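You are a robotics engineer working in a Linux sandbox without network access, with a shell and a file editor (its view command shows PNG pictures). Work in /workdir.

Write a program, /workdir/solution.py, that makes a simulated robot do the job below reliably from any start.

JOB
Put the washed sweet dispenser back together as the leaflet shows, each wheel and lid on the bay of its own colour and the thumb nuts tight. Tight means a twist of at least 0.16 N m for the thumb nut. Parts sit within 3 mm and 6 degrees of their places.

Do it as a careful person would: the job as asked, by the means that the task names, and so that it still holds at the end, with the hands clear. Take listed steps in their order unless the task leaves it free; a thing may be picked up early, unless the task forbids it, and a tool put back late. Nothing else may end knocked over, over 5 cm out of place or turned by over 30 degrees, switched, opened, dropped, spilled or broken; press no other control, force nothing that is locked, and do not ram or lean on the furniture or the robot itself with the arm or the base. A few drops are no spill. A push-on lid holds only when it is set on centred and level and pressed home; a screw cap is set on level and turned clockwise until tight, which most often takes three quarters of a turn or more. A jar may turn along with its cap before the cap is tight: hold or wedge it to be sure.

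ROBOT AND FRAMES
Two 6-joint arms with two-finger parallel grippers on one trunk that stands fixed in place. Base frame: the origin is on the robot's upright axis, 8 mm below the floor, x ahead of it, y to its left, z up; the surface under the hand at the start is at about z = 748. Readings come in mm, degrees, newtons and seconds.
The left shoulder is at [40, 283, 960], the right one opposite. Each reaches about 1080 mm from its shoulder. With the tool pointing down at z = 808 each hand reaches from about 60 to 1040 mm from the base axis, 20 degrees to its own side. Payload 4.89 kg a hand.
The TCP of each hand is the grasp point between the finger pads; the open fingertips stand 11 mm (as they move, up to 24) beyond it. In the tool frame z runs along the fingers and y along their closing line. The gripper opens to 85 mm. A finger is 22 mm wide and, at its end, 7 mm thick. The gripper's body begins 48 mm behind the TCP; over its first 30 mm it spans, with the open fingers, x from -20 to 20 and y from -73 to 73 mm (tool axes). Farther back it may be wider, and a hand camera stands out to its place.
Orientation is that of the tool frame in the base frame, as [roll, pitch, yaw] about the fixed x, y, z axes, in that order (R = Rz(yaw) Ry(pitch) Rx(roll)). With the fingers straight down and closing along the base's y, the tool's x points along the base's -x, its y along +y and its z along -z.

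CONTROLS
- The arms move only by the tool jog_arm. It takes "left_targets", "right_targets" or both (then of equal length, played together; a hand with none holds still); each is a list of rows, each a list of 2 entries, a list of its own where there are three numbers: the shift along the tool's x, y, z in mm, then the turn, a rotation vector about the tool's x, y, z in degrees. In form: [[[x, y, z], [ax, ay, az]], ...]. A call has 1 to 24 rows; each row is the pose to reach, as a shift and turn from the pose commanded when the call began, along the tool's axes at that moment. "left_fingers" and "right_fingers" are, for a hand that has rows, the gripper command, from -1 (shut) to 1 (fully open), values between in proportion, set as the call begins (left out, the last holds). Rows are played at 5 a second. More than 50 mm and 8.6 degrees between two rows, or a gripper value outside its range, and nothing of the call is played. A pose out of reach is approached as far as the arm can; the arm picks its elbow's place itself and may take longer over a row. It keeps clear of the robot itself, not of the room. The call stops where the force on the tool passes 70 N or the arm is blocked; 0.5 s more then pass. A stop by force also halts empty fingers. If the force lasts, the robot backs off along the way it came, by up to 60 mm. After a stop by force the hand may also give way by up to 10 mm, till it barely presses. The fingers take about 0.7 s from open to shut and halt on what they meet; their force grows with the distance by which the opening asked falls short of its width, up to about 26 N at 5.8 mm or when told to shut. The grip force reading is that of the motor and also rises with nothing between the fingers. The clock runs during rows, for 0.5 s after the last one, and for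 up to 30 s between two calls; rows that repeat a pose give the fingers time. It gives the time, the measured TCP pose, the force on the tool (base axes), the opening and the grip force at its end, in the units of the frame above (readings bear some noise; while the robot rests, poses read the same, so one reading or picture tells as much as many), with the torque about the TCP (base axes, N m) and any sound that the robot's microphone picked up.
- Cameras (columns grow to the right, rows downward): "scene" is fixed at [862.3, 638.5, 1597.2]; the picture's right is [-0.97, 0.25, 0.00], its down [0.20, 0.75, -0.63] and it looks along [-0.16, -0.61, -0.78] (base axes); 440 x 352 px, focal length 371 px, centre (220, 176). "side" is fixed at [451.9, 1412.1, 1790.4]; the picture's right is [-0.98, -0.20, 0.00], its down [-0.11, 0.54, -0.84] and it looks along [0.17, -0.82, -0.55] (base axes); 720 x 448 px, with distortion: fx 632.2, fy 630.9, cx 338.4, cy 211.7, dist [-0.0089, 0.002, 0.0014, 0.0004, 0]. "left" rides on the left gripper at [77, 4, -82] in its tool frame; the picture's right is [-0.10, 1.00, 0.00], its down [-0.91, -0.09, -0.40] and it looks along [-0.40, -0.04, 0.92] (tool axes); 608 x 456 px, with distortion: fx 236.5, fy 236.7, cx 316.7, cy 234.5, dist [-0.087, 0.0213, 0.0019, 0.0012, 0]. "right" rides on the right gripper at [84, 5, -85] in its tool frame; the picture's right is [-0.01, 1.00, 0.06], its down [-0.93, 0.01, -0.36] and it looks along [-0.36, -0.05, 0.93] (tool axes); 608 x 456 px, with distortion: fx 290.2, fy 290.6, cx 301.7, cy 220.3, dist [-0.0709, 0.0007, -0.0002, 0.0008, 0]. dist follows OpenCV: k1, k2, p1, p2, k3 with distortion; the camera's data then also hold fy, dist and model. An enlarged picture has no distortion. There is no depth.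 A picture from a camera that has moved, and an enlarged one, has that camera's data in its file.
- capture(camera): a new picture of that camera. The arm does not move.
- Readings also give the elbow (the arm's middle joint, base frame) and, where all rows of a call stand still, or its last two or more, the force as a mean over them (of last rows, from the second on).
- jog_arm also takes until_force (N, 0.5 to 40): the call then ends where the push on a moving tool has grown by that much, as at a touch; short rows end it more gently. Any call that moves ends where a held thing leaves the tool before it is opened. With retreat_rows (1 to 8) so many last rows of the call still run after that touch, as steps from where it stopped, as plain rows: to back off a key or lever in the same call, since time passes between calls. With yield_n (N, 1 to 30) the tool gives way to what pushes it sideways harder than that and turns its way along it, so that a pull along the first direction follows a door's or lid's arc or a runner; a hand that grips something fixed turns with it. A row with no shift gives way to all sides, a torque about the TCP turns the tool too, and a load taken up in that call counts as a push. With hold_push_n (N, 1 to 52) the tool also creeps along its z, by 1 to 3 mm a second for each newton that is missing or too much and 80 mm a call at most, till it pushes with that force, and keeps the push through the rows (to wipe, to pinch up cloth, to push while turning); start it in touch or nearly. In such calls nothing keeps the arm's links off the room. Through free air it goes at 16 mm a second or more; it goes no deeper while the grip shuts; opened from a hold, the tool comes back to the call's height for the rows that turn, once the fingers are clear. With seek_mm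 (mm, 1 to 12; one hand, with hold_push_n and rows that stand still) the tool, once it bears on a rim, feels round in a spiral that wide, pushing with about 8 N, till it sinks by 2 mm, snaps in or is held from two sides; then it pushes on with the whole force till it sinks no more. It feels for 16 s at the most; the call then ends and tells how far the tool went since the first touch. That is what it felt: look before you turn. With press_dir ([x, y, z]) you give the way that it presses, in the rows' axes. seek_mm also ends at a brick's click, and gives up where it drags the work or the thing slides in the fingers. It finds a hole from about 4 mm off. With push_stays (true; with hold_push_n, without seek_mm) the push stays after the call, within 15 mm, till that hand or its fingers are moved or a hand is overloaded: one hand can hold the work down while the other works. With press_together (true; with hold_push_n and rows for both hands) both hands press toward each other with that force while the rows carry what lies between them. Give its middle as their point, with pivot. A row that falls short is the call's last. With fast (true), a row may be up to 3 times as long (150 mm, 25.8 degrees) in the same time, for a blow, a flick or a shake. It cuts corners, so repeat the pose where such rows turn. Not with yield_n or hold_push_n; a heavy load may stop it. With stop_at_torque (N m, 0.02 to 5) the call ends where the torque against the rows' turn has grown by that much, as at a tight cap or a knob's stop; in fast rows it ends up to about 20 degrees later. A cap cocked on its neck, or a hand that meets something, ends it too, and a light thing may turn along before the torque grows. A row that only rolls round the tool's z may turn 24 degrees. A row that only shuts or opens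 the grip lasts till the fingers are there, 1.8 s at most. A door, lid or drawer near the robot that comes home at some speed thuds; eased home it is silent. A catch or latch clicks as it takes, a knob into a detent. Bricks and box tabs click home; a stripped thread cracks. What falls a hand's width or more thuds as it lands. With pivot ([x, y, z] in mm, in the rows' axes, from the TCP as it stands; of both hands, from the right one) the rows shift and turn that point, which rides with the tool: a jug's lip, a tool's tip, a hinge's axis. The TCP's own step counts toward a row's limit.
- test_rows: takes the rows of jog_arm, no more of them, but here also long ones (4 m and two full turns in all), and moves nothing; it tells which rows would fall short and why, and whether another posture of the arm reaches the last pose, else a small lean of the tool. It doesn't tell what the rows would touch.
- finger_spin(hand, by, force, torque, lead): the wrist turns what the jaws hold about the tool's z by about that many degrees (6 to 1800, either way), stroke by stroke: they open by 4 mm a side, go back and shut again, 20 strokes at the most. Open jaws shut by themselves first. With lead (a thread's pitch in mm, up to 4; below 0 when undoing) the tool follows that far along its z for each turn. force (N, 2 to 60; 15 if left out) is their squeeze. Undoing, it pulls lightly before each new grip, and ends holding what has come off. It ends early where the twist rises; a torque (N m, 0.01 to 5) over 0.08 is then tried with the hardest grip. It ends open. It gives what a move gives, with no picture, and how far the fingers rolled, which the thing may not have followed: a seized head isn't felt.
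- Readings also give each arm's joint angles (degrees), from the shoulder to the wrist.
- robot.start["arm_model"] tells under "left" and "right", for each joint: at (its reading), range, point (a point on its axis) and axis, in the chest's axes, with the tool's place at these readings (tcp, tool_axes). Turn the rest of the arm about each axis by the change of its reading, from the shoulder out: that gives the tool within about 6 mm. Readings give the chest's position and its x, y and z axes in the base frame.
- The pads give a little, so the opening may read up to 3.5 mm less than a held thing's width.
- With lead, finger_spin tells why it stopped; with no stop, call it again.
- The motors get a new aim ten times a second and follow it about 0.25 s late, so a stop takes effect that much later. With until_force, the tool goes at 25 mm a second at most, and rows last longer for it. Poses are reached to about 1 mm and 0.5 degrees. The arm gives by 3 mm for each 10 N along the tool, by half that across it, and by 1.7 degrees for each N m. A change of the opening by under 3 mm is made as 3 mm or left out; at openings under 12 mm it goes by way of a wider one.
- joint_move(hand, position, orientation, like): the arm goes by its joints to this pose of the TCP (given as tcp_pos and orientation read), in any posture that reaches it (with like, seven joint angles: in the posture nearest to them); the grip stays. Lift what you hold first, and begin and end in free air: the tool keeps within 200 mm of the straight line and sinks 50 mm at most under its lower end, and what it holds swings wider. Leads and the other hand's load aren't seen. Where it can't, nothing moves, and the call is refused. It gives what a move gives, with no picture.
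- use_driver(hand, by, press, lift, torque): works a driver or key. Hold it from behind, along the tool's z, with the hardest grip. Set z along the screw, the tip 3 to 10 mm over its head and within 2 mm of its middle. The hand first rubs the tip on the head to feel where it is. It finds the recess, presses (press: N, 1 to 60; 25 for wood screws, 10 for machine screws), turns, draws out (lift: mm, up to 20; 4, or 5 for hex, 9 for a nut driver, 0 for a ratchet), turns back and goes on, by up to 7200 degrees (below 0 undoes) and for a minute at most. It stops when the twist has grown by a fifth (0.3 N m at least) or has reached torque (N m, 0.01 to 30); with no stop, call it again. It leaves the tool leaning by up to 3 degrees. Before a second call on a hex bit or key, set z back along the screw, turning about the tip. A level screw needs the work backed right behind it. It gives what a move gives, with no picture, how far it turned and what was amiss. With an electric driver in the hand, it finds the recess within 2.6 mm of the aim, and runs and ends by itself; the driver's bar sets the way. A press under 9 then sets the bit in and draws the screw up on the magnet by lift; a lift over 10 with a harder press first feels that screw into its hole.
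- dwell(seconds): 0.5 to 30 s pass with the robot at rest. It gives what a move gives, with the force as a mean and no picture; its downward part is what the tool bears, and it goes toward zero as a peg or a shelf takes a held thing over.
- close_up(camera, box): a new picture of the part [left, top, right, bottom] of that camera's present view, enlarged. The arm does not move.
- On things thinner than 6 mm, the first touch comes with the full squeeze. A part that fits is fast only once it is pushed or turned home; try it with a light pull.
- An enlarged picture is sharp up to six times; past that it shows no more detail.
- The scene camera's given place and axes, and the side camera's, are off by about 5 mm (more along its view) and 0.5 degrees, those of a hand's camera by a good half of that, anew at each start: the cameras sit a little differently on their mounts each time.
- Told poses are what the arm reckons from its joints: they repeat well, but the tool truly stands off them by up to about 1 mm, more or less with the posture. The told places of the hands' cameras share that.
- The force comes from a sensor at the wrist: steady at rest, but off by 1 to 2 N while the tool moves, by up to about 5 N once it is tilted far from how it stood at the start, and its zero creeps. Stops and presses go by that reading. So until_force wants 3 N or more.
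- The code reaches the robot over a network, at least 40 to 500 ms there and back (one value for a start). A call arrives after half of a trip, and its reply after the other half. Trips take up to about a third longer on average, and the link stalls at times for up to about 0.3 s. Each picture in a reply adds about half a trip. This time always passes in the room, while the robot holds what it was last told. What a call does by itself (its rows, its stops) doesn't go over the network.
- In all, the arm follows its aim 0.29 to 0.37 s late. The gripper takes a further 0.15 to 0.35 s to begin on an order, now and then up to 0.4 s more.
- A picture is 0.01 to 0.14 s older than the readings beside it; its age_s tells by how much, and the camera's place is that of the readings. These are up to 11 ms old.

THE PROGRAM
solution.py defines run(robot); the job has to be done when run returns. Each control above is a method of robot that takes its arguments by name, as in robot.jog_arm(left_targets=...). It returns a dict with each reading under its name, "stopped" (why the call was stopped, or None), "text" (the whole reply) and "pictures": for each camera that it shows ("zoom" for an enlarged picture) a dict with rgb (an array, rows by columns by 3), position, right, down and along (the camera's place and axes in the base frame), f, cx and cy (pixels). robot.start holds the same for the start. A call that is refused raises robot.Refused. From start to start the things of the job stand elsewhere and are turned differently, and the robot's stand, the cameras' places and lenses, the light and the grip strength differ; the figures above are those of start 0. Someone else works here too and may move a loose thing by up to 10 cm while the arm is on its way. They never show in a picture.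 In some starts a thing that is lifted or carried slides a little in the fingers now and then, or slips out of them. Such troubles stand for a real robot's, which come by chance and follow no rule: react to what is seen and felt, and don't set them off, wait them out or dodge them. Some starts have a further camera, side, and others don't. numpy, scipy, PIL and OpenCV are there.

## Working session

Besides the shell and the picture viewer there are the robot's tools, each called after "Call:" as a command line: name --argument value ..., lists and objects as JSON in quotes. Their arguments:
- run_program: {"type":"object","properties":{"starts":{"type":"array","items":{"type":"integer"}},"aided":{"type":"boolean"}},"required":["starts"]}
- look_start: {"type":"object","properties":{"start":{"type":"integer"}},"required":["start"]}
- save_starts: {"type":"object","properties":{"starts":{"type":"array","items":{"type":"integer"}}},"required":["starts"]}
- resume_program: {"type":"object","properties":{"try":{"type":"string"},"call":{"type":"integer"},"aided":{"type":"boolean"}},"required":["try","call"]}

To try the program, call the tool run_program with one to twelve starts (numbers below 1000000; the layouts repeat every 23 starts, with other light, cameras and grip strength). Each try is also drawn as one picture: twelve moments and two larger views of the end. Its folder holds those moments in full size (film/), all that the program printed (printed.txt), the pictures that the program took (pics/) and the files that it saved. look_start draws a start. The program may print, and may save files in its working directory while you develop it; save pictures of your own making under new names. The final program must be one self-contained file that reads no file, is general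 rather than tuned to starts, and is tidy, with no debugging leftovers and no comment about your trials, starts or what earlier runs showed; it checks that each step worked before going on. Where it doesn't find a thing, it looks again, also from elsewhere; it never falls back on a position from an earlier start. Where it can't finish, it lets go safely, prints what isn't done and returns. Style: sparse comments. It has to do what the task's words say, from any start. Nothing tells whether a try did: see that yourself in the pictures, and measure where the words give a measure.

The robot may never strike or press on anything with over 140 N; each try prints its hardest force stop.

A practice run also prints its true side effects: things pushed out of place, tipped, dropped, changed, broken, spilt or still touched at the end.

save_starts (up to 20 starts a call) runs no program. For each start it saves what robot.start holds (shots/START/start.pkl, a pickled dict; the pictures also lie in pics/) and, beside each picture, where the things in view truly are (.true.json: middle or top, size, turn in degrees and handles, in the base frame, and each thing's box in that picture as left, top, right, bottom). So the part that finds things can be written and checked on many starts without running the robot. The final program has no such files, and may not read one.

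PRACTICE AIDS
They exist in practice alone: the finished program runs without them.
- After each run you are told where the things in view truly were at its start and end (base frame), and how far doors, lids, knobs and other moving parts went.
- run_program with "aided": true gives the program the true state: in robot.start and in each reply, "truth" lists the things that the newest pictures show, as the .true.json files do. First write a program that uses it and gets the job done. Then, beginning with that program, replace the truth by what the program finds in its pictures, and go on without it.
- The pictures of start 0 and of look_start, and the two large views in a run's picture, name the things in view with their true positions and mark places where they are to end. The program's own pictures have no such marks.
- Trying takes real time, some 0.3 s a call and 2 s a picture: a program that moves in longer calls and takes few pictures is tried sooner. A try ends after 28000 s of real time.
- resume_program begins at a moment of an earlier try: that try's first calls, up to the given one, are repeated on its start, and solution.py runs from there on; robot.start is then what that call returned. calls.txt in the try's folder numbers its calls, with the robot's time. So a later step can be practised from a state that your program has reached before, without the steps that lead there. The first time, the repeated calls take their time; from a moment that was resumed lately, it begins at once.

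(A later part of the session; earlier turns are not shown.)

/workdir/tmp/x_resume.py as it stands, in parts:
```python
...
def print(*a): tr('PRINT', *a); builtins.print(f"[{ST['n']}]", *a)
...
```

Call:
run_program --starts '[0,1,5,14,13,7,3,4]' --aided true

```text
start 0: the program ran to its end; ended at 1867 s after 692 calls; force stops 0; side effects: none; picture: runs/020_start0/film.png
truly, at the start (base frame, mm): catch cup middle [637.0, -151.0, 766.0], turned 17.0 degrees; spout middle [918.0, -112.0, 765.0], turned 17.0 degrees; portion wheel middle [916.0, -313.0, 758.0], turned 168.0 degrees; hopper middle [976.0, -8.0, 793.0], turned -56.0 degrees; hopper lid middle [630.0, -1.0, 760.0], turned -58.0 degrees; catch cup middle [903.0, 249.0, 766.0], turned 23.0 degrees; spout middle [660.0, 170.0, 765.0], turned -165.0 degrees; portion wheel middle [847.0, 167.0, 758.0], turned -92.0 degrees; hopper middle [911.0, -189.0, 793.0], turned 139.0 degrees; hopper lid middle [779.0, -233.0, 760.0], turned -115.0 degrees; catch cup middle [651.0, 91.0, 766.0], turned 9.0 degrees; spout middle [637.0, -78.0, 765.0], turned -139.0 degrees; portion wheel middle [696.0, 296.0, 758.0], turned -34.0 degrees; hopper middle [1007.0, 203.0, 793.0], turned 78.0 degrees; hopper lid middle [679.0, -273.0, 760.0], turned 142.0 degrees; thumb nut middle [793.0, 292.0, 757.0], turned -29.0 degrees
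truly, at the end (base frame, mm): catch cup middle [740.0, -105.0, 775.0], turned 29.0 degrees; spout middle [791.0, 68.0, 817.0], turned -100.0 degrees; portion wheel middle [848.0, 58.0, 847.0], turned 140.0 degrees; hopper middle [847.0, 58.0, 902.0], turned -51.0 degrees; hopper lid middle [848.0, 58.0, 952.0], turned -57.0 degrees; catch cup middle [772.0, 72.0, 775.0], turned 18.0 degrees; spout middle [775.0, -21.0, 817.0], turned -100.0 degrees; portion wheel middle [832.0, -31.0, 847.0], turned -100.0 degrees; hopper middle [816.0, -120.0, 902.0], turned 135.0 degrees; hopper lid middle [832.0, -31.0, 952.0], turned -115.0 degrees; catch cup middle [756.0, -17.0, 775.0], turned 9.0 degrees; spout middle [759.0, -110.0, 817.0], turned -100.0 degrees; portion wheel middle [815.0, -120.0, 847.0], turned -99.0 degrees; hopper middle [831.0, -31.0, 902.0], turned 67.0 degrees; hopper lid middle [816.0, -119.0, 952.0], turned 142.0 degrees; thumb nut middle [848.0, 58.0, 973.0], turned -158.0 degrees
[52] Setback: the cup is not where it was.
[692] The dispenser is assembled.
rods [[848.0, 58.0], [832.0, -30.0], [815.0, -119.0]] yaw -100 z [775, 817, 846, 901, 951, 972]

start 1: the program ran to its end; ended at 2614 s after 1183 calls; force stops 0; side effects: none; picture: runs/020_start1/film.png
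truly, at the start (base frame, mm): catch cup middle [653.0, -382.0, 761.0], turned -59.0 degrees; spout middle [999.0, -354.0, 760.0], turned 164.0 degrees; portion wheel middle [748.0, -364.0, 753.0], turned 112.0 degrees; hopper middle [899.0, -356.0, 787.0], turned 3.0 degrees; hopper lid middle [897.0, -257.0, 755.0], turned -163.0 degrees; catch cup middle [612.0, -117.0, 761.0], turned 4.0 degrees; spout middle [695.0, -72.0, 760.0], turned 169.0 degrees; portion wheel middle [962.0, -206.0, 753.0], turned 79.0 degrees; hopper middle [455.0, -352.0, 787.0], turned -28.0 degrees; hopper lid middle [415.0, -199.0, 755.0], turned 126.0 degrees; catch cup middle [750.0, -117.0, 761.0], turned -30.0 degrees; spout middle [560.0, -70.0, 760.0], turned 168.0 degrees; portion wheel middle [876.0, -142.0, 753.0], turned 71.0 degrees; hopper middle [1003.0, -99.0, 787.0], turned 61.0 degrees; hopper lid middle [504.0, -198.0, 755.0], turned 95.0 degrees; thumb nut middle [610.0, -36.0, 752.0], turned 4.0 degrees
truly, at the end (base frame, mm): catch cup middle [776.0, -187.0, 769.0], turned -60.0 degrees; spout middle [689.0, -206.0, 810.0], turned -180.0 degrees; portion wheel middle [775.0, -260.0, 838.0], turned 180.0 degrees; hopper middle [689.0, -261.0, 891.0], turned 2.0 degrees; hopper lid middle [897.0, -257.0, 755.0], turned -163.0 degrees; catch cup middle [688.0, -187.0, 769.0], turned 5.0 degrees; spout middle [776.0, -206.0, 810.0], turned -180.0 degrees; portion wheel middle [688.0, -261.0, 838.0], turned 55.0 degrees; hopper middle [542.0, -372.0, 773.0], turned -111.0 degrees; hopper lid middle [415.0, -199.0, 755.0], turned 126.0 degrees; catch cup middle [602.0, -187.0, 769.0], turned -30.0 degrees; spout middle [602.0, -206.0, 810.0], turned -180.0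 degrees; portion wheel middle [602.0, -261.0, 838.0], turned 60.0 degrees; hopper middle [602.0, -261.0, 891.0], turned 62.0 degrees; hopper lid middle [504.0, -198.0, 755.0], turned 95.0 degrees; thumb nut middle [610.0, -36.0, 752.0], turned 4.0 degrees
[314] Setback: the right arm was stopped: stopped in row 6 (right hand): the held thing left the tool; the commanded pose is now the measured one.
[421] Setback: a hopper was not found.
[496] Setback: a hopper was not found.
[572] Setback: a hopper was not found.
[648] Setback: a hopper was not found.
[724] Setback: a hopper was not found.
[800] Setback: a hopper was not found.
[876] Setback: a hopper was not found.
[952] Setback: a hopper was not found.
[1028] Setback: a hopper was not found.
[1104] Setback: a hopper was not found.
[1180] Setback: a hopper was not found.
[1183] Not done: hopper of the red bay, lid of the red bay, lid of the yellow bay, lid of the green bay, nut of the red bay, nut of the yellow bay, nut of the green bay.
rods [[776.0, -261.0], [689.0, -261.0], [602.0, -261.0]] yaw 180 z [769, 810, 838, 890, 938, 958]

start 5: the program ran to its end; ended at 2592 s after 1110 calls; force stops 0; side effects: sd nut2 on the floor; picture: runs/020_start5/film.png
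truly, at the start (base frame, mm): catch cup middle [546.0, -302.0, 751.0], turned 110.0 degrees; spout middle [711.0, 144.0, 750.0], turned -152.0 degrees; portion wheel middle [729.0, -200.0, 743.0], turned -140.0 degrees; hopper middle [951.0, -109.0, 776.0], turned 64.0 degrees; hopper lid middle [660.0, 106.0, 745.0], turned 53.0 degrees; catch cup middle [1077.0, -173.0, 751.0], turned 149.0 degrees; spout middle [857.0, 88.0, 750.0], turned 101.0 degrees; portion wheel middle [775.0, 144.0, 743.0], turned -136.0 degrees; hopper middle [795.0, -171.0, 776.0], turned 51.0 degrees; hopper lid middle [432.0, -99.0, 745.0], turned -8.0 degrees; catch cup middle [500.0, -87.0, 751.0], turned 26.0 degrees; spout middle [591.0, 82.0, 750.0], turned -131.0 degrees; portion wheel middle [580.0, -217.0, 743.0], turned -13.0 degrees; hopper middle [988.0, 44.0, 776.0], turned 100.0 degrees; hopper lid middle [497.0, -201.0, 745.0], turned 115.0 degrees; thumb nut middle [913.0, 33.0, 742.0], turned -163.0 degrees
truly, at the end (base frame, mm): catch cup middle [626.0, -45.0, 759.0], turned 114.0 degrees; spout middle [783.0, 14.0, 798.0], turned -153.0 degrees; portion wheel middle [807.0, -33.0, 825.0], turned 87.0 degrees; hopper middle [659.0, -109.0, 875.0], turned 66.0 degrees; hopper lid middle [807.0, -34.0, 921.0], turned 55.0 degrees; catch cup middle [701.0, -9.0, 759.0], turned 142.0 degrees; spout middle [635.0, -61.0, 798.0], turned -153.0 degrees; portion wheel middle [733.0, -72.0, 825.0], turned -153.0 degrees; hopper middle [732.0, -72.0, 875.0], turned 51.0 degrees; hopper lid middle [733.0, -72.0, 921.0], turned 8.0 degrees; catch cup middle [774.0, 29.0, 759.0], turned 0.0 degrees; spout middle [709.0, -24.0, 798.0], turned -153.0 degrees; portion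 wheel middle [659.0, -109.0, 825.0], turned -32.0 degrees; hopper middle [806.0, -34.0, 875.0], turned 64.0 degrees; hopper lid middle [659.0, -110.0, 921.0], turned 112.0 degrees; thumb nut middle [806.0, -33.0, 941.0], turned 170.0 degrees
[52] Setback: the cup is not where it was.
[269] Setback: a part has left the fingers.
[411] Setback: a part has left the fingers.
[471] Setback: a part has left the fingers.
[604] Setback: a nut was not found.
[676] Setback: a nut was not found.
[748] Setback: a nut was not found.
[820] Setback: a nut was not found.
[892] Setback: a nut was not found.
[964] Setback: a nut was not found.
[1036] Setback: a nut was not found.
[1108] Setback: a nut was not found.
[1110] Not done: nut of the green bay.
rods [[807.0, -34.0], [733.0, -72.0], [659.0, -110.0]] yaw -153 z [759, 798, 825, 875, 921, 941]

start 14: the program ran to its end; ended at 1615 s after 518 calls; force stops 0; side effects: none; picture: runs/020_start14/film.png
truly, at the start (base frame, mm): catch cup middle [591.0, -297.0, 765.0], turned 79.0 degrees; spout middle [951.0, 56.0, 763.0], turned 26.0 degrees; portion wheel middle [800.0, 303.0, 756.0], turned -179.0 degrees; hopper middle [937.0, -49.0, 792.0], turned 171.0 degrees; hopper lid middle [842.0, 222.0, 759.0], turned -179.0 degrees; catch cup middle [664.0, 111.0, 765.0], turned -141.0 degrees; spout middle [634.0, 20.0, 763.0], turned -84.0 degrees; portion wheel middle [698.0, 266.0, 756.0], turned -178.0 degrees; hopper middle [915.0, -199.0, 792.0], turned 76.0 degrees; hopper lid middle [784.0, -195.0, 759.0], turned 115.0 degrees; catch cup middle [679.0, -303.0, 765.0], turned -98.0 degrees; spout middle [637.0, -38.0, 763.0], turned -93.0 degrees; portion wheel middle [682.0, -227.0, 756.0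], turned -162.0 degrees; hopper middle [909.0, 295.0, 792.0], turned 127.0 degrees; hopper lid middle [805.0, -288.0, 759.0], turned 170.0 degrees; thumb nut middle [640.0, 190.0, 755.0], turned 95.0 degrees
truly, at the end (base frame, mm): catch cup middle [755.0, 22.0, 773.0], turned 75.0 degrees; spout middle [776.0, 20.0, 816.0], turned -95.0 degrees; portion wheel middle [841.0, 106.0, 846.0], turned 144.0 degrees; hopper middle [833.0, 15.0, 902.0], turned 176.0 degrees; hopper lid middle [841.0, 106.0, 953.0], turned 176.0 degrees; catch cup middle [764.0, 112.0, 773.0], turned -146.0 degrees; spout middle [768.0, -71.0, 816.0], turned -95.0 degrees; portion wheel middle [833.0, 14.0, 846.0], turned 145.0 degrees; hopper middle [825.0, -77.0, 902.0], turned 72.0 degrees; hopper lid middle [833.0, 15.0, 953.0], turned 120.0 degrees; catch cup middle [747.0, -70.0, 773.0], turned -72.0 degrees; spout middle [784.0, 111.0, 816.0], turned -95.0 degrees; portion wheel middle [826.0, -76.0, 846.0], turned 145.0 degrees; hopper middle [841.0, 106.0, 902.0], turned 122.0 degrees; hopper lid middle [826.0, -76.0, 953.0], turned 167.0 degrees; thumb nut middle [834.0, 15.0, 974.0], turned -70.0 degrees
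[53] Setback: the cup is not where it was.
[518] The dispenser is assembled.
rods [[842.0, 107.0], [834.0, 15.0], [826.0, -76.0]] yaw -95 z [774, 817, 846, 901, 952, 973]

start 13: the program ran to its end; ended at 1432 s after 383 calls; force stops 0; side effects: none; picture: runs/020_start13/film.png
truly, at the start (base frame, mm): catch cup middle [622.0, -286.0, 759.0], turned 64.0 degrees; spout middle [439.0, -195.0, 758.0], turned -27.0 degrees; portion wheel middle [506.0, -203.0, 751.0], turned 107.0 degrees; hopper middle [1018.0, 102.0, 784.0], turned 178.0 degrees; hopper lid middle [530.0, -309.0, 753.0], turned 6.0 degrees; catch cup middle [758.0, -234.0, 759.0], turned 117.0 degrees; spout middle [707.0, 46.0, 758.0], turned -154.0 degrees; portion wheel middle [961.0, -168.0, 751.0], turned 29.0 degrees; hopper middle [545.0, -31.0, 784.0], turned 70.0 degrees; hopper lid middle [864.0, -269.0, 753.0], turned 117.0 degrees; catch cup middle [759.0, 17.0, 759.0], turned -96.0 degrees; spout middle [664.0, -20.0, 758.0], turned -167.0 degrees; portion wheel middle [458.0, -19.0, 751.0], turned 169.0 degrees; hopper middle [1076.0, -320.0, 784.0], turned -154.0 degrees; hopper lid middle [912.0, -72.0, 753.0], turned -164.0 degrees; thumb nut middle [865.0, 75.0, 750.0], turned -33.0 degrees
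truly, at the end (base frame, mm): catch cup middle [798.0, -74.0, 767.0], turned 54.0 degrees; spout middle [802.0, -92.0, 806.0], turned -169.0 degrees; portion wheel middle [812.0, -145.0, 834.0], turned 71.0 degrees; hopper middle [729.0, -160.0, 885.0], turned 148.0 degrees; hopper lid middle [812.0, -145.0, 932.0], turned 3.0 degrees; catch cup middle [632.0, -105.0, 767.0], turned -53.0 degrees; spout middle [719.0, -108.0, 806.0], turned -169.0 degrees; portion wheel middle [730.0, -160.0, 834.0], turned 71.0 degrees; hopper middle [811.0, -145.0, 885.0], turned 71.0 degrees; hopper lid middle [729.0, -160.0, 932.0], turned 109.0 degrees; catch cup middle [716.0, -90.0, 767.0], turned -96.0 degrees; spout middle [636.0, -123.0, 806.0], turned -169.0 degrees; portion wheel middle [647.0, -175.0, 834.0], turned -170.0 degrees; hopper middle [646.0, -176.0, 885.0], turned -150.0 degrees; hopper lid middle [647.0, -176.0, 932.0], turned 156.0 degrees; thumb nut middle [646.0, -176.0, 952.0], turned -76.0 degrees
[383] The dispenser is assembled.
rods [[811.0, -145.0], [728.0, -160.0], [646.0, -176.0]] yaw -169 z [766, 806, 833, 884, 931, 951]

start 7: the program ran to its end; ended at 1512 s after 397 calls; force stops 0; side effects: none; picture: runs/020_start7/film.png
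truly, at the start (base frame, mm): catch cup middle [697.0, -806.0, 752.0], turned -47.0 degrees; spout middle [556.0, -291.0, 750.0], turned -125.0 degrees; portion wheel middle [764.0, -553.0, 743.0], turned -65.0 degrees; hopper middle [852.0, -371.0, 779.0], turned 123.0 degrees; hopper lid middle [745.0, -268.0, 745.0], turned 174.0 degrees; catch cup middle [829.0, -169.0, 752.0], turned -87.0 degrees; spout middle [519.0, -362.0, 750.0], turned -112.0 degrees; portion wheel middle [614.0, -196.0, 743.0], turned -17.0 degrees; hopper middle [619.0, -654.0, 779.0], turned -154.0 degrees; hopper lid middle [424.0, -534.0, 745.0], turned 168.0 degrees; catch cup middle [471.0, -651.0, 752.0], turned 129.0 degrees; spout middle [479.0, -412.0, 750.0], turned -93.0 degrees; portion wheel middle [757.0, -108.0, 743.0], turned 99.0 degrees; hopper middle [889.0, -285.0, 779.0], turned 126.0 degrees; hopper lid middle [528.0, -702.0, 745.0], turned -134.0 degrees; thumb nut middle [660.0, -114.0, 742.0], turned 73.0 degrees
truly, at the end (base frame, mm): catch cup middle [610.0, -429.0, 760.0], turned -44.0 degrees; spout middle [601.0, -522.0, 803.0], turned -108.0 degrees; portion wheel middle [711.0, -365.0, 833.0], turned 12.0 degrees; hopper middle [712.0, -364.0, 889.0], turned 125.0 degrees; hopper lid middle [711.0, -364.0, 939.0], turned 180.0 degrees; catch cup middle [637.0, -341.0, 760.0], turned -85.0 degrees; spout middle [629.0, -434.0, 803.0], turned -108.0 degrees; portion wheel middle [684.0, -452.0, 833.0], turned 12.0 degrees; hopper middle [685.0, -451.0, 889.0], turned -152.0 degrees; hopper lid middle [684.0, -452.0, 939.0], turned 171.0 degrees; catch cup middle [582.0, -514.0, 760.0], turned 135.0 degrees; spout middle [656.0, -347.0, 803.0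], turned -108.0 degrees; portion wheel middle [657.0, -538.0, 833.0], turned 133.0 degrees; hopper middle [656.0, -539.0, 889.0], turned 134.0 degrees; hopper lid middle [657.0, -538.0, 939.0], turned -126.0 degrees; thumb nut middle [656.0, -538.0, 961.0], turned -172.0 degrees
[69] Setback: the cup is not where it was.
[397] The dispenser is assembled.
rods [[711.0, -365.0], [684.0, -452.0], [656.0, -539.0]] yaw -108 z [760, 803, 833, 888, 939, 960]

start 3: the program ran to its end; ended at 1543 s after 418 calls; force stops 0; side effects: none; picture: runs/020_start3/film.png
truly, at the start (base frame, mm): catch cup middle [445.0, -558.0, 752.0], turned -44.0 degrees; spout middle [590.0, -733.0, 751.0], turned 134.0 degrees; portion wheel middle [502.0, -656.0, 744.0], turned 132.0 degrees; hopper middle [804.0, -543.0, 778.0], turned 39.0 degrees; hopper lid middle [619.0, -199.0, 746.0], turned 123.0 degrees; catch cup middle [907.0, -395.0, 752.0], turned 102.0 degrees; spout middle [566.0, -341.0, 751.0], turned -121.0 degrees; portion wheel middle [550.0, -590.0, 744.0], turned -29.0 degrees; hopper middle [691.0, -600.0, 778.0], turned -107.0 degrees; hopper lid middle [598.0, -272.0, 746.0], turned -174.0 degrees; catch cup middle [702.0, -707.0, 752.0], turned 120.0 degrees; spout middle [511.0, -334.0, 751.0], turned -114.0 degrees; portion wheel middle [695.0, -115.0, 744.0], turned -135.0 degrees; hopper middle [956.0, -278.0, 778.0], turned -127.0 degrees; hopper lid middle [787.0, -145.0, 746.0], turned 129.0 degrees; thumb nut middle [882.0, -275.0, 743.0], turned 161.0 degrees
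truly, at the end (base frame, mm): catch cup middle [648.0, -391.0, 760.0], turned -40.0 degrees; spout middle [605.0, -469.0, 801.0], turned -131.0 degrees; portion wheel middle [760.0, -374.0, 830.0], turned -132.0 degrees; hopper middle [704.0, -440.0, 882.0], turned 38.0 degrees; hopper lid middle [760.0, -373.0, 930.0], turned 122.0 degrees; catch cup middle [705.0, -326.0, 760.0], turned 128.0 degrees; spout middle [719.0, -338.0, 801.0], turned -131.0 degrees; portion wheel middle [703.0, -440.0, 830.0], turned -10.0 degrees; hopper middle [647.0, -505.0, 882.0], turned -111.0 degrees; hopper lid middle [704.0, -439.0, 930.0], turned -170.0 degrees; catch cup middle [590.0, -456.0, 760.0], turned 124.0 degrees; spout middle [662.0, -404.0, 801.0], turned -131.0 degrees; portion wheel middle [647.0, -504.0, 830.0], turned -130.0 degrees; hopper middle [761.0, -374.0, 882.0], turned -127.0 degrees; hopper lid middle [647.0, -505.0, 930.0], turned 127.0 degrees; thumb nut middle [647.0, -505.0, 951.0], turned 137.0 degrees
[119] Setback: the spout is not where it was.
[418] The dispenser is assembled.
rods [[761.0, -375.0], [704.0, -440.0], [647.0, -506.0]] yaw -131 z [760, 801, 829, 881, 930, 950]

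start 4: the program ran to its end; ended at 2700 s after 1050 calls; force stops 0; side effects: none; picture: runs/020_start4/film.png
truly, at the start (base frame, mm): catch cup middle [750.0, -312.0, 764.0], turned 49.0 degrees; spout middle [723.0, 132.0, 763.0], turned -134.0 degrees; portion wheel middle [653.0, -192.0, 756.0], turned -24.0 degrees; hopper middle [1041.0, -23.0, 789.0], turned -125.0 degrees; hopper lid middle [621.0, -107.0, 758.0], turned 131.0 degrees; catch cup middle [894.0, 316.0, 764.0], turned -50.0 degrees; spout middle [706.0, 79.0, 763.0], turned -157.0 degrees; portion wheel middle [798.0, 211.0, 756.0], turned 172.0 degrees; hopper middle [823.0, -226.0, 789.0], turned -141.0 degrees; hopper lid middle [532.0, -129.0, 758.0], turned 127.0 degrees; catch cup middle [605.0, -16.0, 764.0], turned 107.0 degrees; spout middle [658.0, 44.0, 763.0], turned -141.0 degrees; portion wheel middle [881.0, 190.0, 756.0], turned 115.0 degrees; hopper middle [1010.0, 203.0, 789.0], turned -148.0 degrees; hopper lid middle [957.0, 117.0, 758.0], turned -116.0 degrees; thumb nut middle [584.0, -274.0, 755.0], turned -175.0 degrees
truly, at the end (base frame, mm): catch cup middle [736.0, -78.0, 772.0], turned 50.0 degrees; spout middle [829.0, 62.0, 811.0], turned -118.0 degrees; portion wheel middle [877.0, 38.0, 838.0], turned 6.0 degrees; hopper middle [876.0, 37.0, 889.0], turned -141.0 degrees; hopper lid middle [621.0, -107.0, 758.0], turned 131.0 degrees; catch cup middle [813.0, 71.0, 772.0], turned -61.0 degrees; spout middle [791.0, -12.0, 811.0], turned -118.0 degrees; portion wheel middle [839.0, -36.0, 838.0], turned -117.0 degrees; hopper middle [838.0, -36.0, 889.0], turned -140.0 degrees; hopper lid middle [532.0, -129.0, 758.0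], turned 127.0 degrees; catch cup middle [775.0, -4.0, 772.0], turned 104.0 degrees; spout middle [752.0, -85.0, 811.0], turned -118.0 degrees; portion wheel middle [800.0, -111.0, 838.0], turned 125.0 degrees; hopper middle [1019.0, 116.0, 775.0], turned -173.0 degrees; hopper lid middle [957.0, 117.0, 758.0], turned -116.0 degrees; thumb nut middle [584.0, -274.0, 755.0], turned -175.0 degrees
[232] Setback: a part has left the fingers.
[326] Setback: a hopper was not found.
[400] Setback: a hopper was not found.
[472] Setback: a hopper was not found.
[544] Setback: a hopper was not found.
[616] Setback: a hopper was not found.
[688] Setback: a hopper was not found.
[760] Setback: a hopper was not found.
[832] Setback: a hopper was not found.
[904] Setback: a hopper was not found.
[976] Setback: a hopper was not found.
[1048] Setback: a hopper was not found.
[1050] Not done: hopper of the green bay, lid of the red bay, lid of the yellow bay, lid of the green bay, nut of the red bay, nut of the yellow bay, nut of the green bay.
rods [[877.0, 37.0], [838.0, -37.0], [799.0, -111.0]] yaw -118 z [772, 811, 838, 889, 935, 954]
```

```bash
cd /workdir; for s in 1 4 5; do echo == $s; grep -n -B6 -A2 "left the" runs/020_start$s/trace.txt | cut -c1-330; done
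```

```text
== 1
143-[303 750s] MOVE hopper None [ 455.3 -350.9  743.5] -> (0, [776.0, -261.0, 847.0]) right grip [ -0.9   0.2  83.5 170.   -6. ] cost 1
144-[306 762s]    jog_arm r [ 454.7 -350.7  926.6] F [-0.3  0.3 -0.4] w 74.1 
145-[308 766s]    jog_arm r [ 454.5 -350.4  864.5] F [-0.6  0.5 -0.1] w 74.1 
146-[309 766s]   seen hopper 0.46 [ 0.2 -0.8  0. ] err [ 0.5  0.3 -0.2] tilt 0 dyaw -4.2
147-[310 769s]    jog_arm r [ 454.3 -351.5  827. ] F [-0.7  0.7  0.1] w 74.1 
148-[311 771s]    jog_arm r [ 454.4 -351.6  827.2] F [-0.3  0.8  0.2] w 57.7 
149:[314 776s]    jog_arm r [ 454.1 -351.6 1047.5] F [-1.   0.2  0.1] w 46.8 heard: thud | stopped in row 6 (right hand): the held thing left the tool; the commanded pose is now the measured one
150:[314 776s] PRINT Setback: the right arm was stopped: stopped in row 6 (right hand): the held thing left the tool; the commanded pose is now the measured one.
151-[388 918s] SURVEY 17 Frame(origin=array([ 688.9, -187.5,  743.5]), yaw=np.float64(269.9866992467023), scale=np.float64(0.9598251748427978)) leaflet 1.09 h0.70 l0.94 h0.54 l0.91 l0.88 n0.95 n0.94 n0.92
152-[388 918s] MOVE hopper None [ 899.1 -355.2  743.5] -> (1, [689.0, -261.0, 847.0]) right grip [  0.7  -0.6  83.5 140.    6. ] cost 1
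== 4
107-[224 620s]    jog_arm l [906.7 259.3 970. ] F [-0.2  0.7 -0.1] w 72.4 
108-[225 623s]    jog_arm l [1006.3  204.6  930.1] F [-0.5  0.  -0.6] w 72.4 
109-[227 628s]    jog_arm l [1007.   204.7  867.9] F [-0.1  0.3 -0.1] w 72.4 
110-[228 628s]   seen hopper 0.65 [-0.4 -0.4  0. ] err [-0.3 -0.6 -0.2] tilt 0 dyaw 6.7
111-[229 632s]    jog_arm l [1007.2  205.1  830.5] F [ 0.1  0.  -0.6] w 72.4 
112-[230 634s]    jog_arm l [1007.2  205.2  830.8] F [-0.2  0.2 -0.4] w 56.0 
113:[232 638s]    jog_arm l [1005.9  203.8  930.5] F [-0.1  0.  -1.2] w 45.2 heard: thud | stopped in row 8 (left hand): the held thing left the tool; the commanded pose is now the measured one
114:[232 638s] PRINT Setback: a part has left the fingers.
115-[307 822s] SURVEY 17 Frame(origin=array([775.1,  -3.9, 747. ]), yaw=np.float64(332.399572935401), scale=np.float64(0.9266060738583449)) leaflet 1.10 h0.57 l0.93 l0.90 l0.89 n0.95 n0.95 n0.91
116-[307 822s] MOVE hopper None [1041.   -24.3  747. ] -> (0, [877.0, 37.0, 847.0]) left grip [ -4.9   5.9  81.2 310.   54. ] cost 16
== 5
129-[261 640s]    jog_arm r [ 727.3 -202.8  911.6] F [-0.4  1.1 -1.4] w 72.4 
130-[262 642s]    jog_arm r [ 726.7 -203.6  859.7] F [ 0.2  1.1 -1.4] w 72.4 
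131-[264 647s]    jog_arm r [ 727.2 -204.   788.9] F [ 0.5  1.1 -1.4] w 72.4 
132-[265 647s]   seen wheel 0.92 [-0.7 -0.   0. ] err [-0.3 -0.   0.3] tilt 0 dyaw -0.2
133-[266 650s]    jog_arm r [ 726.6 -203.9  759.2] F [ 0.3  0.5 -1.3] w 72.4 
134-[267 652s]    jog_arm r [ 726.5 -203.9  759.3] F [ 0.4  0.5 -1.3] w 55.6 
135:[269 656s]    jog_arm r [ 726.1 -204.8  837.5] F [-0.2  1.2 -2.1] w 2.0 stopped in row 7 (right hand): the held thing left the tool; the commanded pose is now the measured one
136:[269 656s] PRINT Setback: a part has left the fingers.
137-[312 737s] SURVEY 18 Frame(origin=array([700.6,  -9. , 734.5]), yaw=np.float64(296.9730142424122), scale=np.float64(0.9205648463144662)) leaflet 1.11 h0.70 h0.67 h0.65 w0.92 l0.95 l0.94 l0.93 n0.96 n0.94 n0.88
138-[312 737s] MOVE wheel red [ 730.7 -200.9  734.5] -> (0, [806.0, -34.0, 815.0]) left grip [ -2.6   7.2  23.2 290.   54. ] cost 16
--
195-[403 1009s]    jog_arm l [ 432.3 -100.1  914. ] F [-0.4 -0.2  0.6] w 73.2 
196-[404 1011s]    jog_arm l [431.6 -98.8 862.2] F [-0.2 -0.8  0.4] w 73.2 
197-[406 1016s]    jog_arm l [432. -99. 792.] F [ 0.5 -0.2  0.3] w 73.2 
198-[407 1016s]   seen lid 0.86 [-0.6 -0.   0. ] err [ 0.4 -0.   0.7] tilt 0 dyaw 11.7
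199-[408 1019s]    jog_arm l [431.3 -98.8 762.5] F [ 0.2 -0.3  0.5] w 73.2 
200-[409 1021s]    jog_arm l [431.3 -98.8 762.7] F [-0.2  0.1  0.4] w 55.2 
201:[411 1024s]    jog_arm l [431.4 -99.5 863.2] F [ 0.  -0.4  0. ] w 44.4 stopped in row 8 (left hand): the held thing left the tool; the commanded pose is now the measured one
202:[411 1024s] PRINT Setback: a part has left the fingers.
203-[429 1062s] SURVEY 18 Frame(origin=array([700.6,  -9. , 734.5]), yaw=np.float64(296.9730142424122), scale=np.float64(0.9205648463144662)) leaflet 1.11 l0.93 l0.85 n0.85 n0.85 n0.76
204-[429 1062s] MOVE lid green [ 498.  -202.1  734.5] -> (2, [659.0, -110.0, 910.0]) right grip [  0.5  -0.9  28.3 120.    6. ] cost 2
--
224-[463 1136s] MOVE nut None [526.6  14.  734.5] -> (1, [733.0, -72.0, 933.0]) right grip [  0.    0.   26.6 180.    0. ] cost 6
225-[464 1143s]    jog_arm r [525.7  14.4 862.1] F [-0.6 -0.1 -0.8] w 44.4 
226-[466 1148s]    jog_arm r [526.6  15.1 787.4] F [ 0.3  0.7 -1. ] w 44.4 
227-[467 1148s]   seen nut 0.85 [-0.5  0.   0. ] 
228-[468 1150s]    jog_arm r [526.1  13.6 760.9] F [-0.8 -0.5 -0.6] w 44.4 
229-[469 1152s]    jog_arm r [526.   13.6 760.9] F [-0.7 -0.2 -0.6] w 27.2 
230:[471 1156s]    jog_arm r [525.8  13.6 860.8] F [-0.3  0.  -0.6] w 0.0 heard: thud | stopped in row 8 (right hand): the held thing left the tool; the commanded pose is now the measured one
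231:[471 1156s] PRINT Setback: a part has left the fingers.
232-[472 1159s]    jog_arm r [ 480.6  -49.1 1101. ] F [-0.2 -0.6 -1.2] w 0.0 heard: thud, thud, thud
233-[543 1285s] SURVEY 17 Frame(origin=array([700.6,  -9. , 734.5]), yaw=np.float64(296.9730142424122), scale=np.float64(0.9205648463144662)) leaflet 1.11 n0.96 n0.86
```

View /workdir/runs/020_start0/film.png

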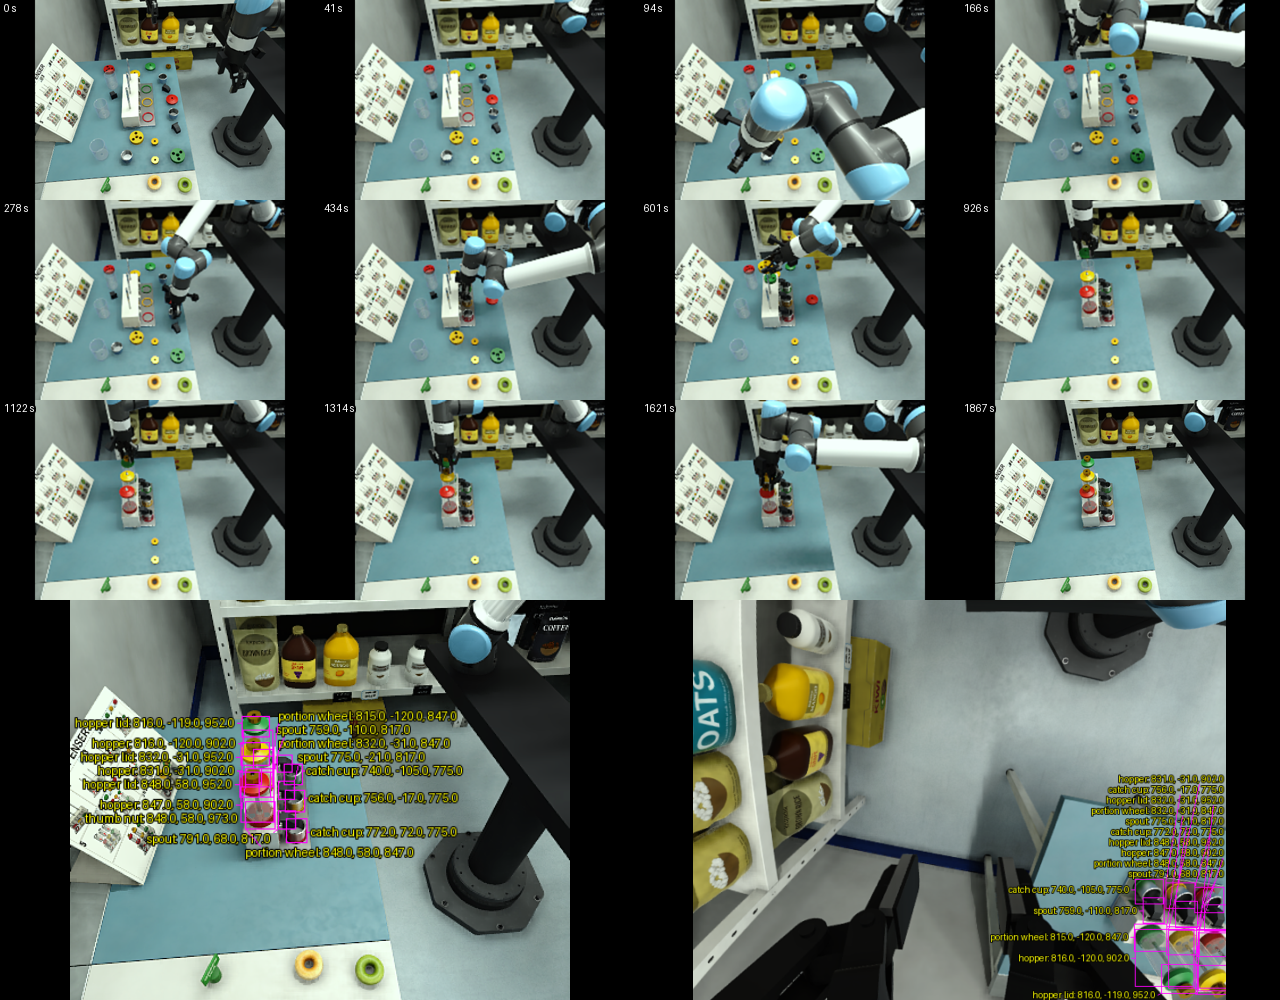

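```bash
cd /workdir && grep -E "MOVE|PRINT" runs/020_start5/trace.txt | sed -n 9,32p | cut -c1-200; grep -E "MOVE hopper" runs/020_start4/trace.txt | cut -c1-200; ls runs/020_start1 runs/020_start1/film; sed -n 308,320p runs/020_start1/calls.txt | cut -c1-200; echo; for s in 0 1 5 14 13 7 3 4; do echo $s; grep -oE "heard: [a-z, ]+|leant[^|]*|blocked[^|]*|fell short[^|]*" runs/020_start$s/trace.txt | sort | uniq -c; tail -1 runs/020_start$s/trace.txt; done
```

```text
[171 411s] MOVE spout None [709.  147.6 734.5] -> (0, [781.0, 16.0, 783.0]) right grip [ -2.8   0.   32.8 180.  -12. ] cost 9
[185 439s] MOVE spout None [862.9  87.9 734.5] -> (None, [455.0, -24.0, 735.0]) left grip [  2.8   0.   32.8   0.  -12. ] cost 9
[204 487s] MOVE spout None [455.1 -24.4 734.5] -> (2, [633.0, -59.0, 782.0]) left grip [ -2.8   0.   32.8 180.  -12. ] cost 8
[223 532s] MOVE wheel green [ 581.  -217.2  734.5] -> (2, [659.0, -110.0, 816.0]) right grip [-4.4 -1.6 25.5 20.  30. ] cost 8
[241 580s] MOVE wheel yellow [776.3 143.7 734.5] -> (1, [733.0, -72.0, 816.0]) right grip [  3.6   3.   25.5 220.   30. ] cost 9
[259 628s] MOVE wheel red [ 729.5 -200.   734.5] -> (0, [807.0, -34.0, 816.0]) right grip [ -3.6   3.   25.5 320.   30. ] cost 14
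[269 656s] PRINT Setback: a part has left the fingers.
[312 737s] MOVE wheel red [ 730.7 -200.9  734.5] -> (0, [806.0, -34.0, 815.0]) left grip [ -2.6   7.2  23.2 290.   54. ] cost 16
[334 829s] MOVE hopper None [ 532.3 -118.2  734.5] -> (2, [659.0, -110.0, 833.0]) left grip [ 0.   0.  80.3 50.   0. ] cost 1
[349 870s] MOVE hopper None [ 795.  -172.3  734.5] -> (1, [733.0, -72.0, 833.0]) left grip [-3.9  0.  83.   0.  24. ] cost 2
[365 907s] MOVE hopper None [988.3  43.9 734.5] -> (0, [806.0, -34.0, 833.0]) left grip [ -3.7   3.1  83.1 320.   30. ] cost 3
[385 964s] MOVE lid red [660.7 105.7 734.5] -> (0, [806.0, -34.0, 909.0]) left grip [ -0.5   0.9  28.3 120.   -6. ] cost 3
[402 1003s] MOVE lid yellow [433.  -99.  734.5] -> (1, [733.0, -72.0, 909.0]) left grip [-1.  -0.2 28.3 10.   6. ] cost 3
[411 1024s] PRINT Setback: a part has left the fingers.
[429 1062s] MOVE lid green [ 498.  -202.1  734.5] -> (2, [659.0, -110.0, 910.0]) right grip [  0.5  -0.9  28.3 120.    6. ] cost 2
[445 1099s] MOVE lid yellow [ 432.3 -118.4  734.5] -> (1, [733.0, -72.0, 910.0]) right grip [-0.  -1.  28.3 90.   6. ] cost 2
[463 1136s] MOVE nut None [526.6  14.  734.5] -> (1, [733.0, -72.0, 933.0]) right grip [  0.    0.   26.6 180.    0. ] cost 6
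[471 1156s] PRINT Setback: a part has left the fingers.
[543 1285s] MOVE nut None [871.6 228.1 734.5] -> (1, [733.0, -72.0, 932.0]) left grip [  0.    0.   26.6 150.    0. ] cost 7
[566 1470s] MOVE nut None [913.7  33.  734.5] -> (None, [403.0, -54.0, 735.0]) left grip [ -2.4   1.4  28.3 150.  -12. ] cost 11
[580 1505s] MOVE nut None [403.1 -54.4 734.5] -> (0, [807.0, -34.0, 933.0]) right grip [  0.    0.   26.6 240.    0. ] cost 6
[604 1686s] PRINT Setback: a nut was not found.
[676 1813s] PRINT Setback: a nut was not found.
[748 1941s] PRINT Setback: a nut was not found.
[204 558s] MOVE hopper None [ 823.2 -225.9  747. ] -> (1, [838.0, -37.0, 847.0]) right grip [ -1.5  -1.3  82.6 220.  -12. ] cost 1
[222 608s] MOVE hopper None [1010.1  202.8  747. ] -> (0, [877.0, 37.0, 847.0]) left grip [ -3.    2.5  83.5 320.   24. ] cost 2
[307 822s] MOVE hopper None [1041.   -24.3  747. ] -> (0, [877.0, 37.0, 847.0]) left grip [ -4.9   5.9  81.2 310.   54. ] cost 16
runs/020_start1:
calls.txt
film
film.png
pics
printed.txt
rec.pkl
solution.py
trace.txt

runs/020_start1/film:
00_0s.png
01_52s.png
02_132s.png
03_243s.png
04_383s.png
05_610s.png
06_938s.png
07_1172s.png
08_1446s.png
09_1785s.png
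10_2196s.png
11_2614s.png
308 766.1 s jog_arm
309 766.2 s close_up
310 769.2 s jog_arm
311 771.4 s jog_arm
312 772.4 s jog_arm
313 774.7 s jog_arm
314 776.4 s jog_arm
315 779.5 s jog_arm
316 779.6 s close_up
317 782.4 s jog_arm
318 782.5 s close_up
319 787.0 s jog_arm
320 787.2 s close_up

0
[692 1867s] cpu 146.311898752
1
      1 heard: thud 
[1183 2614s] cpu 419.81964708
5
      1 heard: thud 
      1 heard: thud, thud, thud
[1110 2592s] cpu 192.196805316
14
[518 1615s] cpu 102.822251243
13
[383 1432s] cpu 61.416762383
7
      1 leant on something, up to 20 N
      1 leant on something, up to 21 N
      1 leant on something, up to 22 N
      1 leant on something, up to 23 N
[397 1512s] cpu 86.701320599
3
[418 1543s] cpu 80.976740431
4
      1 heard: thud 
[1050 2700s] cpu 413.787214575
```

```bash
cd /workdir && for s in 0 1 5 14 13 7 3 4; do echo == $s; grep -E "in hand" runs/020_start$s/trace.txt | python3 -c "
import sys,re
for l in sys.stdin:
    v=[[float(x) for x in m.split()] for m in re.findall(r'\[([-\d. ]+)\]',l)]
    if max(map(abs,v[0]))>2 or max(map(abs,v[1]))>3 or (len(v)>2 and max(map(abs,v[2]))>1.6): print(l.strip()[:150])
"; done; echo; grep -hE " down " runs/020_start*/trace.txt | python3 -c "
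import sys,re,numpy as np,collections
D=collections.defaultdict(list)
for l in sys.stdin:
    m=re.search(r'down (\w+) \[(.*)\]',l); D[m[1]].append([float(x) for x in m[2].split()])
for k,v in D.items():
    v=np.array(v); print(k,len(v),v.mean(0).round(1),v.min(0),v.max(0))
"
```

```text
== 0
[158 394s]   in hand spout 0.39 [-1.3 -0.   0.9] [0.  0.7 0. ] err [-4.3  1.1 -0.6] tilt 0 dyaw -0.5
[174 426s]   in hand spout 0.37 [-1.4 -0.   1.1] [-0.   0.1 -0. ] err [-4.   0.6 -0.9] tilt 0 dyaw -0.5
[192 461s]   in hand spout 0.62 [-1.8  0.  -0.4] [0.  0.1 0. ] err [ 0.7 -4.6 -0.4] tilt 0 dyaw 0.1
[194 470s]   in hand spout 0.69 [0.2 0.  0.1] [ 0.  -0.4 -0. ] err [ 0.6 -4.3 -0.2] tilt 1 dyaw 0.3
[210 503s]   in hand spout 0.48 [-0.4 -0.   0.9] [-0.   0.3 -0. ] err [-4.2  0.6 -0.5] tilt 0 dyaw 0.2
== 1
[135 336s]   in hand spout 0.35 [-1.5 -0.   1.6] [ 0.  -0.7  0. ] err [ 0.2  3.7 -1. ] tilt 0 dyaw -0.2
[150 365s]   in hand spout 0.35 [-1.2  0.   1.1] [-0.  -0.5 -0. ] err [ 0.2  3.4 -1.4] tilt 0 dyaw 0.2
[167 404s]   in hand spout 0.55 [-0.8  0.   1.2] [ 0.   0.1 -0. ] err [ 1.5  4.8 -1.8] tilt 1 dyaw -0.1
[169 411s]   in hand spout 0.48 [-0.5 -0.   2.8] [-0.  -0.3  0. ] err [ 3.9  3.5 -1. ] tilt 1 dyaw -0.1
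[185 448s]   in hand spout 0.67 [-0.3 -0.   2.2] [ 0.  -3.2 -0. ] err [ 4.9  4.5 -0.7] tilt 4 dyaw -0.2
[201 490s]   in hand spout 0.40 [-1.1 -0.   1.2] [-0.  -0.3  0. ] err [ 0.2  4.7 -0.9] tilt 0 dyaw -0.0
== 5
[167 402s]   in hand spout 0.43 [-1.3  0.   0.9] [-0. -0. -0.] err [-1.3  3.2  0.1] tilt 0 dyaw -0.1
[181 430s]   in hand spout 0.45 [-1.2 -0.   0.7] [-0.  0. -0.] err [-2.1  2.7 -1.1] tilt 0 dyaw 0.3
[198 473s]   in hand spout 0.66 [-0.1  0.   1.3] [ 0.  -0.2 -0. ] err [ 5.6  0.8 -0.6] tilt 0 dyaw -0.3
[215 516s]   in hand spout 0.42 [-1.5  0.   2.9] [-0.   1.9 -0. ] err [-2.4  2.9 -1.6] tilt 2 dyaw -0.2
[377 945s]   in hand hopper 0.39 [-2.2  0.   1.6] [-0.   0.6  0. ] err [-0.6 -0.2 -0.6] tilt 1 dyaw 12.8
== 14
[131 321s]   in hand spout 0.41 [-1.5  0.   1.4] [-0.  0. -0.] err [-4.7  0.4 -0.8] tilt 0 dyaw -0.1
[147 350s]   in hand spout 0.40 [-1.5  0.   1.3] [-0.   0.4 -0. ] err [-3.9  0.6 -1.5] tilt 0 dyaw 0.5
[161 385s]   in hand spout 0.41 [-0.7  0.   0.1] [ 0.  -0.2  0. ] err [ 1.2 -5.1 -1.3] tilt 0 dyaw 0.1
[163 393s]   in hand spout 0.50 [ 0.2 -0.   0.1] [-0.  -0.2  0. ] err [ 0.7 -5.8 -0.9] tilt 0 dyaw 0.5
[177 424s]   in hand spout 0.42 [-1.5 -0.   1.3] [0. 0. 0.] err [-4.7  0.8 -1.3] tilt 0 dyaw 0.1
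== 13
[111 319s]   in hand spout 0.38 [-0.9 -0.  -0.2] [0.  0.6 0. ] err [-0.9  4.3 -1.2] tilt 1 dyaw -0.6
[127 354s]   in hand spout 0.39 [-0.8  0.   0.2] [ 0.  -0.1  0. ] err [-1.2  4.  -0.7] tilt 0 dyaw -0.3
[143 401s]   in hand spout 0.41 [-0.7 -0.  -0.2] [-0.  -0.2 -0. ] err [-1.1  4.2 -1.2] tilt 0 dyaw -0.1
== 7
[59 174s]   in hand cup 0.53 [-0.2  0.  11.3] [ 0.  -3.8  0. ] err [ 1.   0.4 -0.8] tilt 4 dyaw -14.0
[130 362s]   in hand spout 0.34 [-0.8  0.   0.6] [-0.   0.5 -0. ] err [-4.6  1.3 -0.6] tilt 0 dyaw -0.3
[146 396s]   in hand spout 0.33 [-1.2  0.   0.7] [-0.  0. -0.] err [-4.3  1.8 -0.3] tilt 0 dyaw -0.5
[162 431s]   in hand spout 0.37 [-1.4  0.   0.9] [-0.  -0.2 -0. ] err [-3.8  1.9 -0.5] tilt 0 dyaw -0.2
== 3
[75 202s]   in hand cup 0.64 [ 0.  -0.  -0.4] [ 0.  -0.1 -0. ] err [ 2.  -0.8 -0.4] tilt 0 dyaw -5.1
[109 281s]   in hand spout 0.37 [-1.5 -0.   0.4] [0.  0.3 0. ] err [-2.6  2.3 -0.4] tilt 0 dyaw -0.4
[147 373s]   in hand spout 0.43 [-0.6  0.   0.4] [ 0.   0.5 -0. ] err [-2.4  2.5 -0.6] tilt 0 dyaw -0.5
[165 415s]   in hand spout 0.43 [-0.5  0.  -0. ] [-0. -0. -0.] err [-2.7  1.9 -0.9] tilt 0 dyaw -0.0
== 4
[110 312s]   in hand spout 0.34 [-1.4  0.   1.7] [0.  0.1 0. ] err [-3.9  0.8 -1.7] tilt 0 dyaw -0.7
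[126 346s]   in hand spout 0.40 [-1.8  0.   1.9] [ 0.  -0.4  0. ] err [-3.2  1.2 -1.8] tilt 0 dyaw 0.2
[142 380s]   in hand spout 0.38 [-1.6 -0.   2.8] [0.  3.6 0. ] err [-3.5  0.7 -1.1] tilt 3 dyaw 0.2

cup 25 [ 0.3 -0.1 -0.6] [-0.5 -1.2 -1.4] [1.3 1.2 0.4]
spout 29 [ 0.2  0.1 -0.2] [-0.6 -0.6 -1.1] [1.1 0.9 1.4]
wheel 26 [0.  0.2 0.9] [-0.9 -0.6 -0. ] [1.  1.2 1.5]
hopper 23 [0.1 0.1 0.7] [-0.9 -1.   0. ] [1.4 1.3 1.2]
lid 18 [ 0.2 -0.   0.6] [-0.9 -0.5 -0.1] [0.9 0.5 1.2]
nut 19 [-0.1 -0.1  6.9] [-0.8 -1.  -1.9] [ 0.7  0.8 10. ]
```

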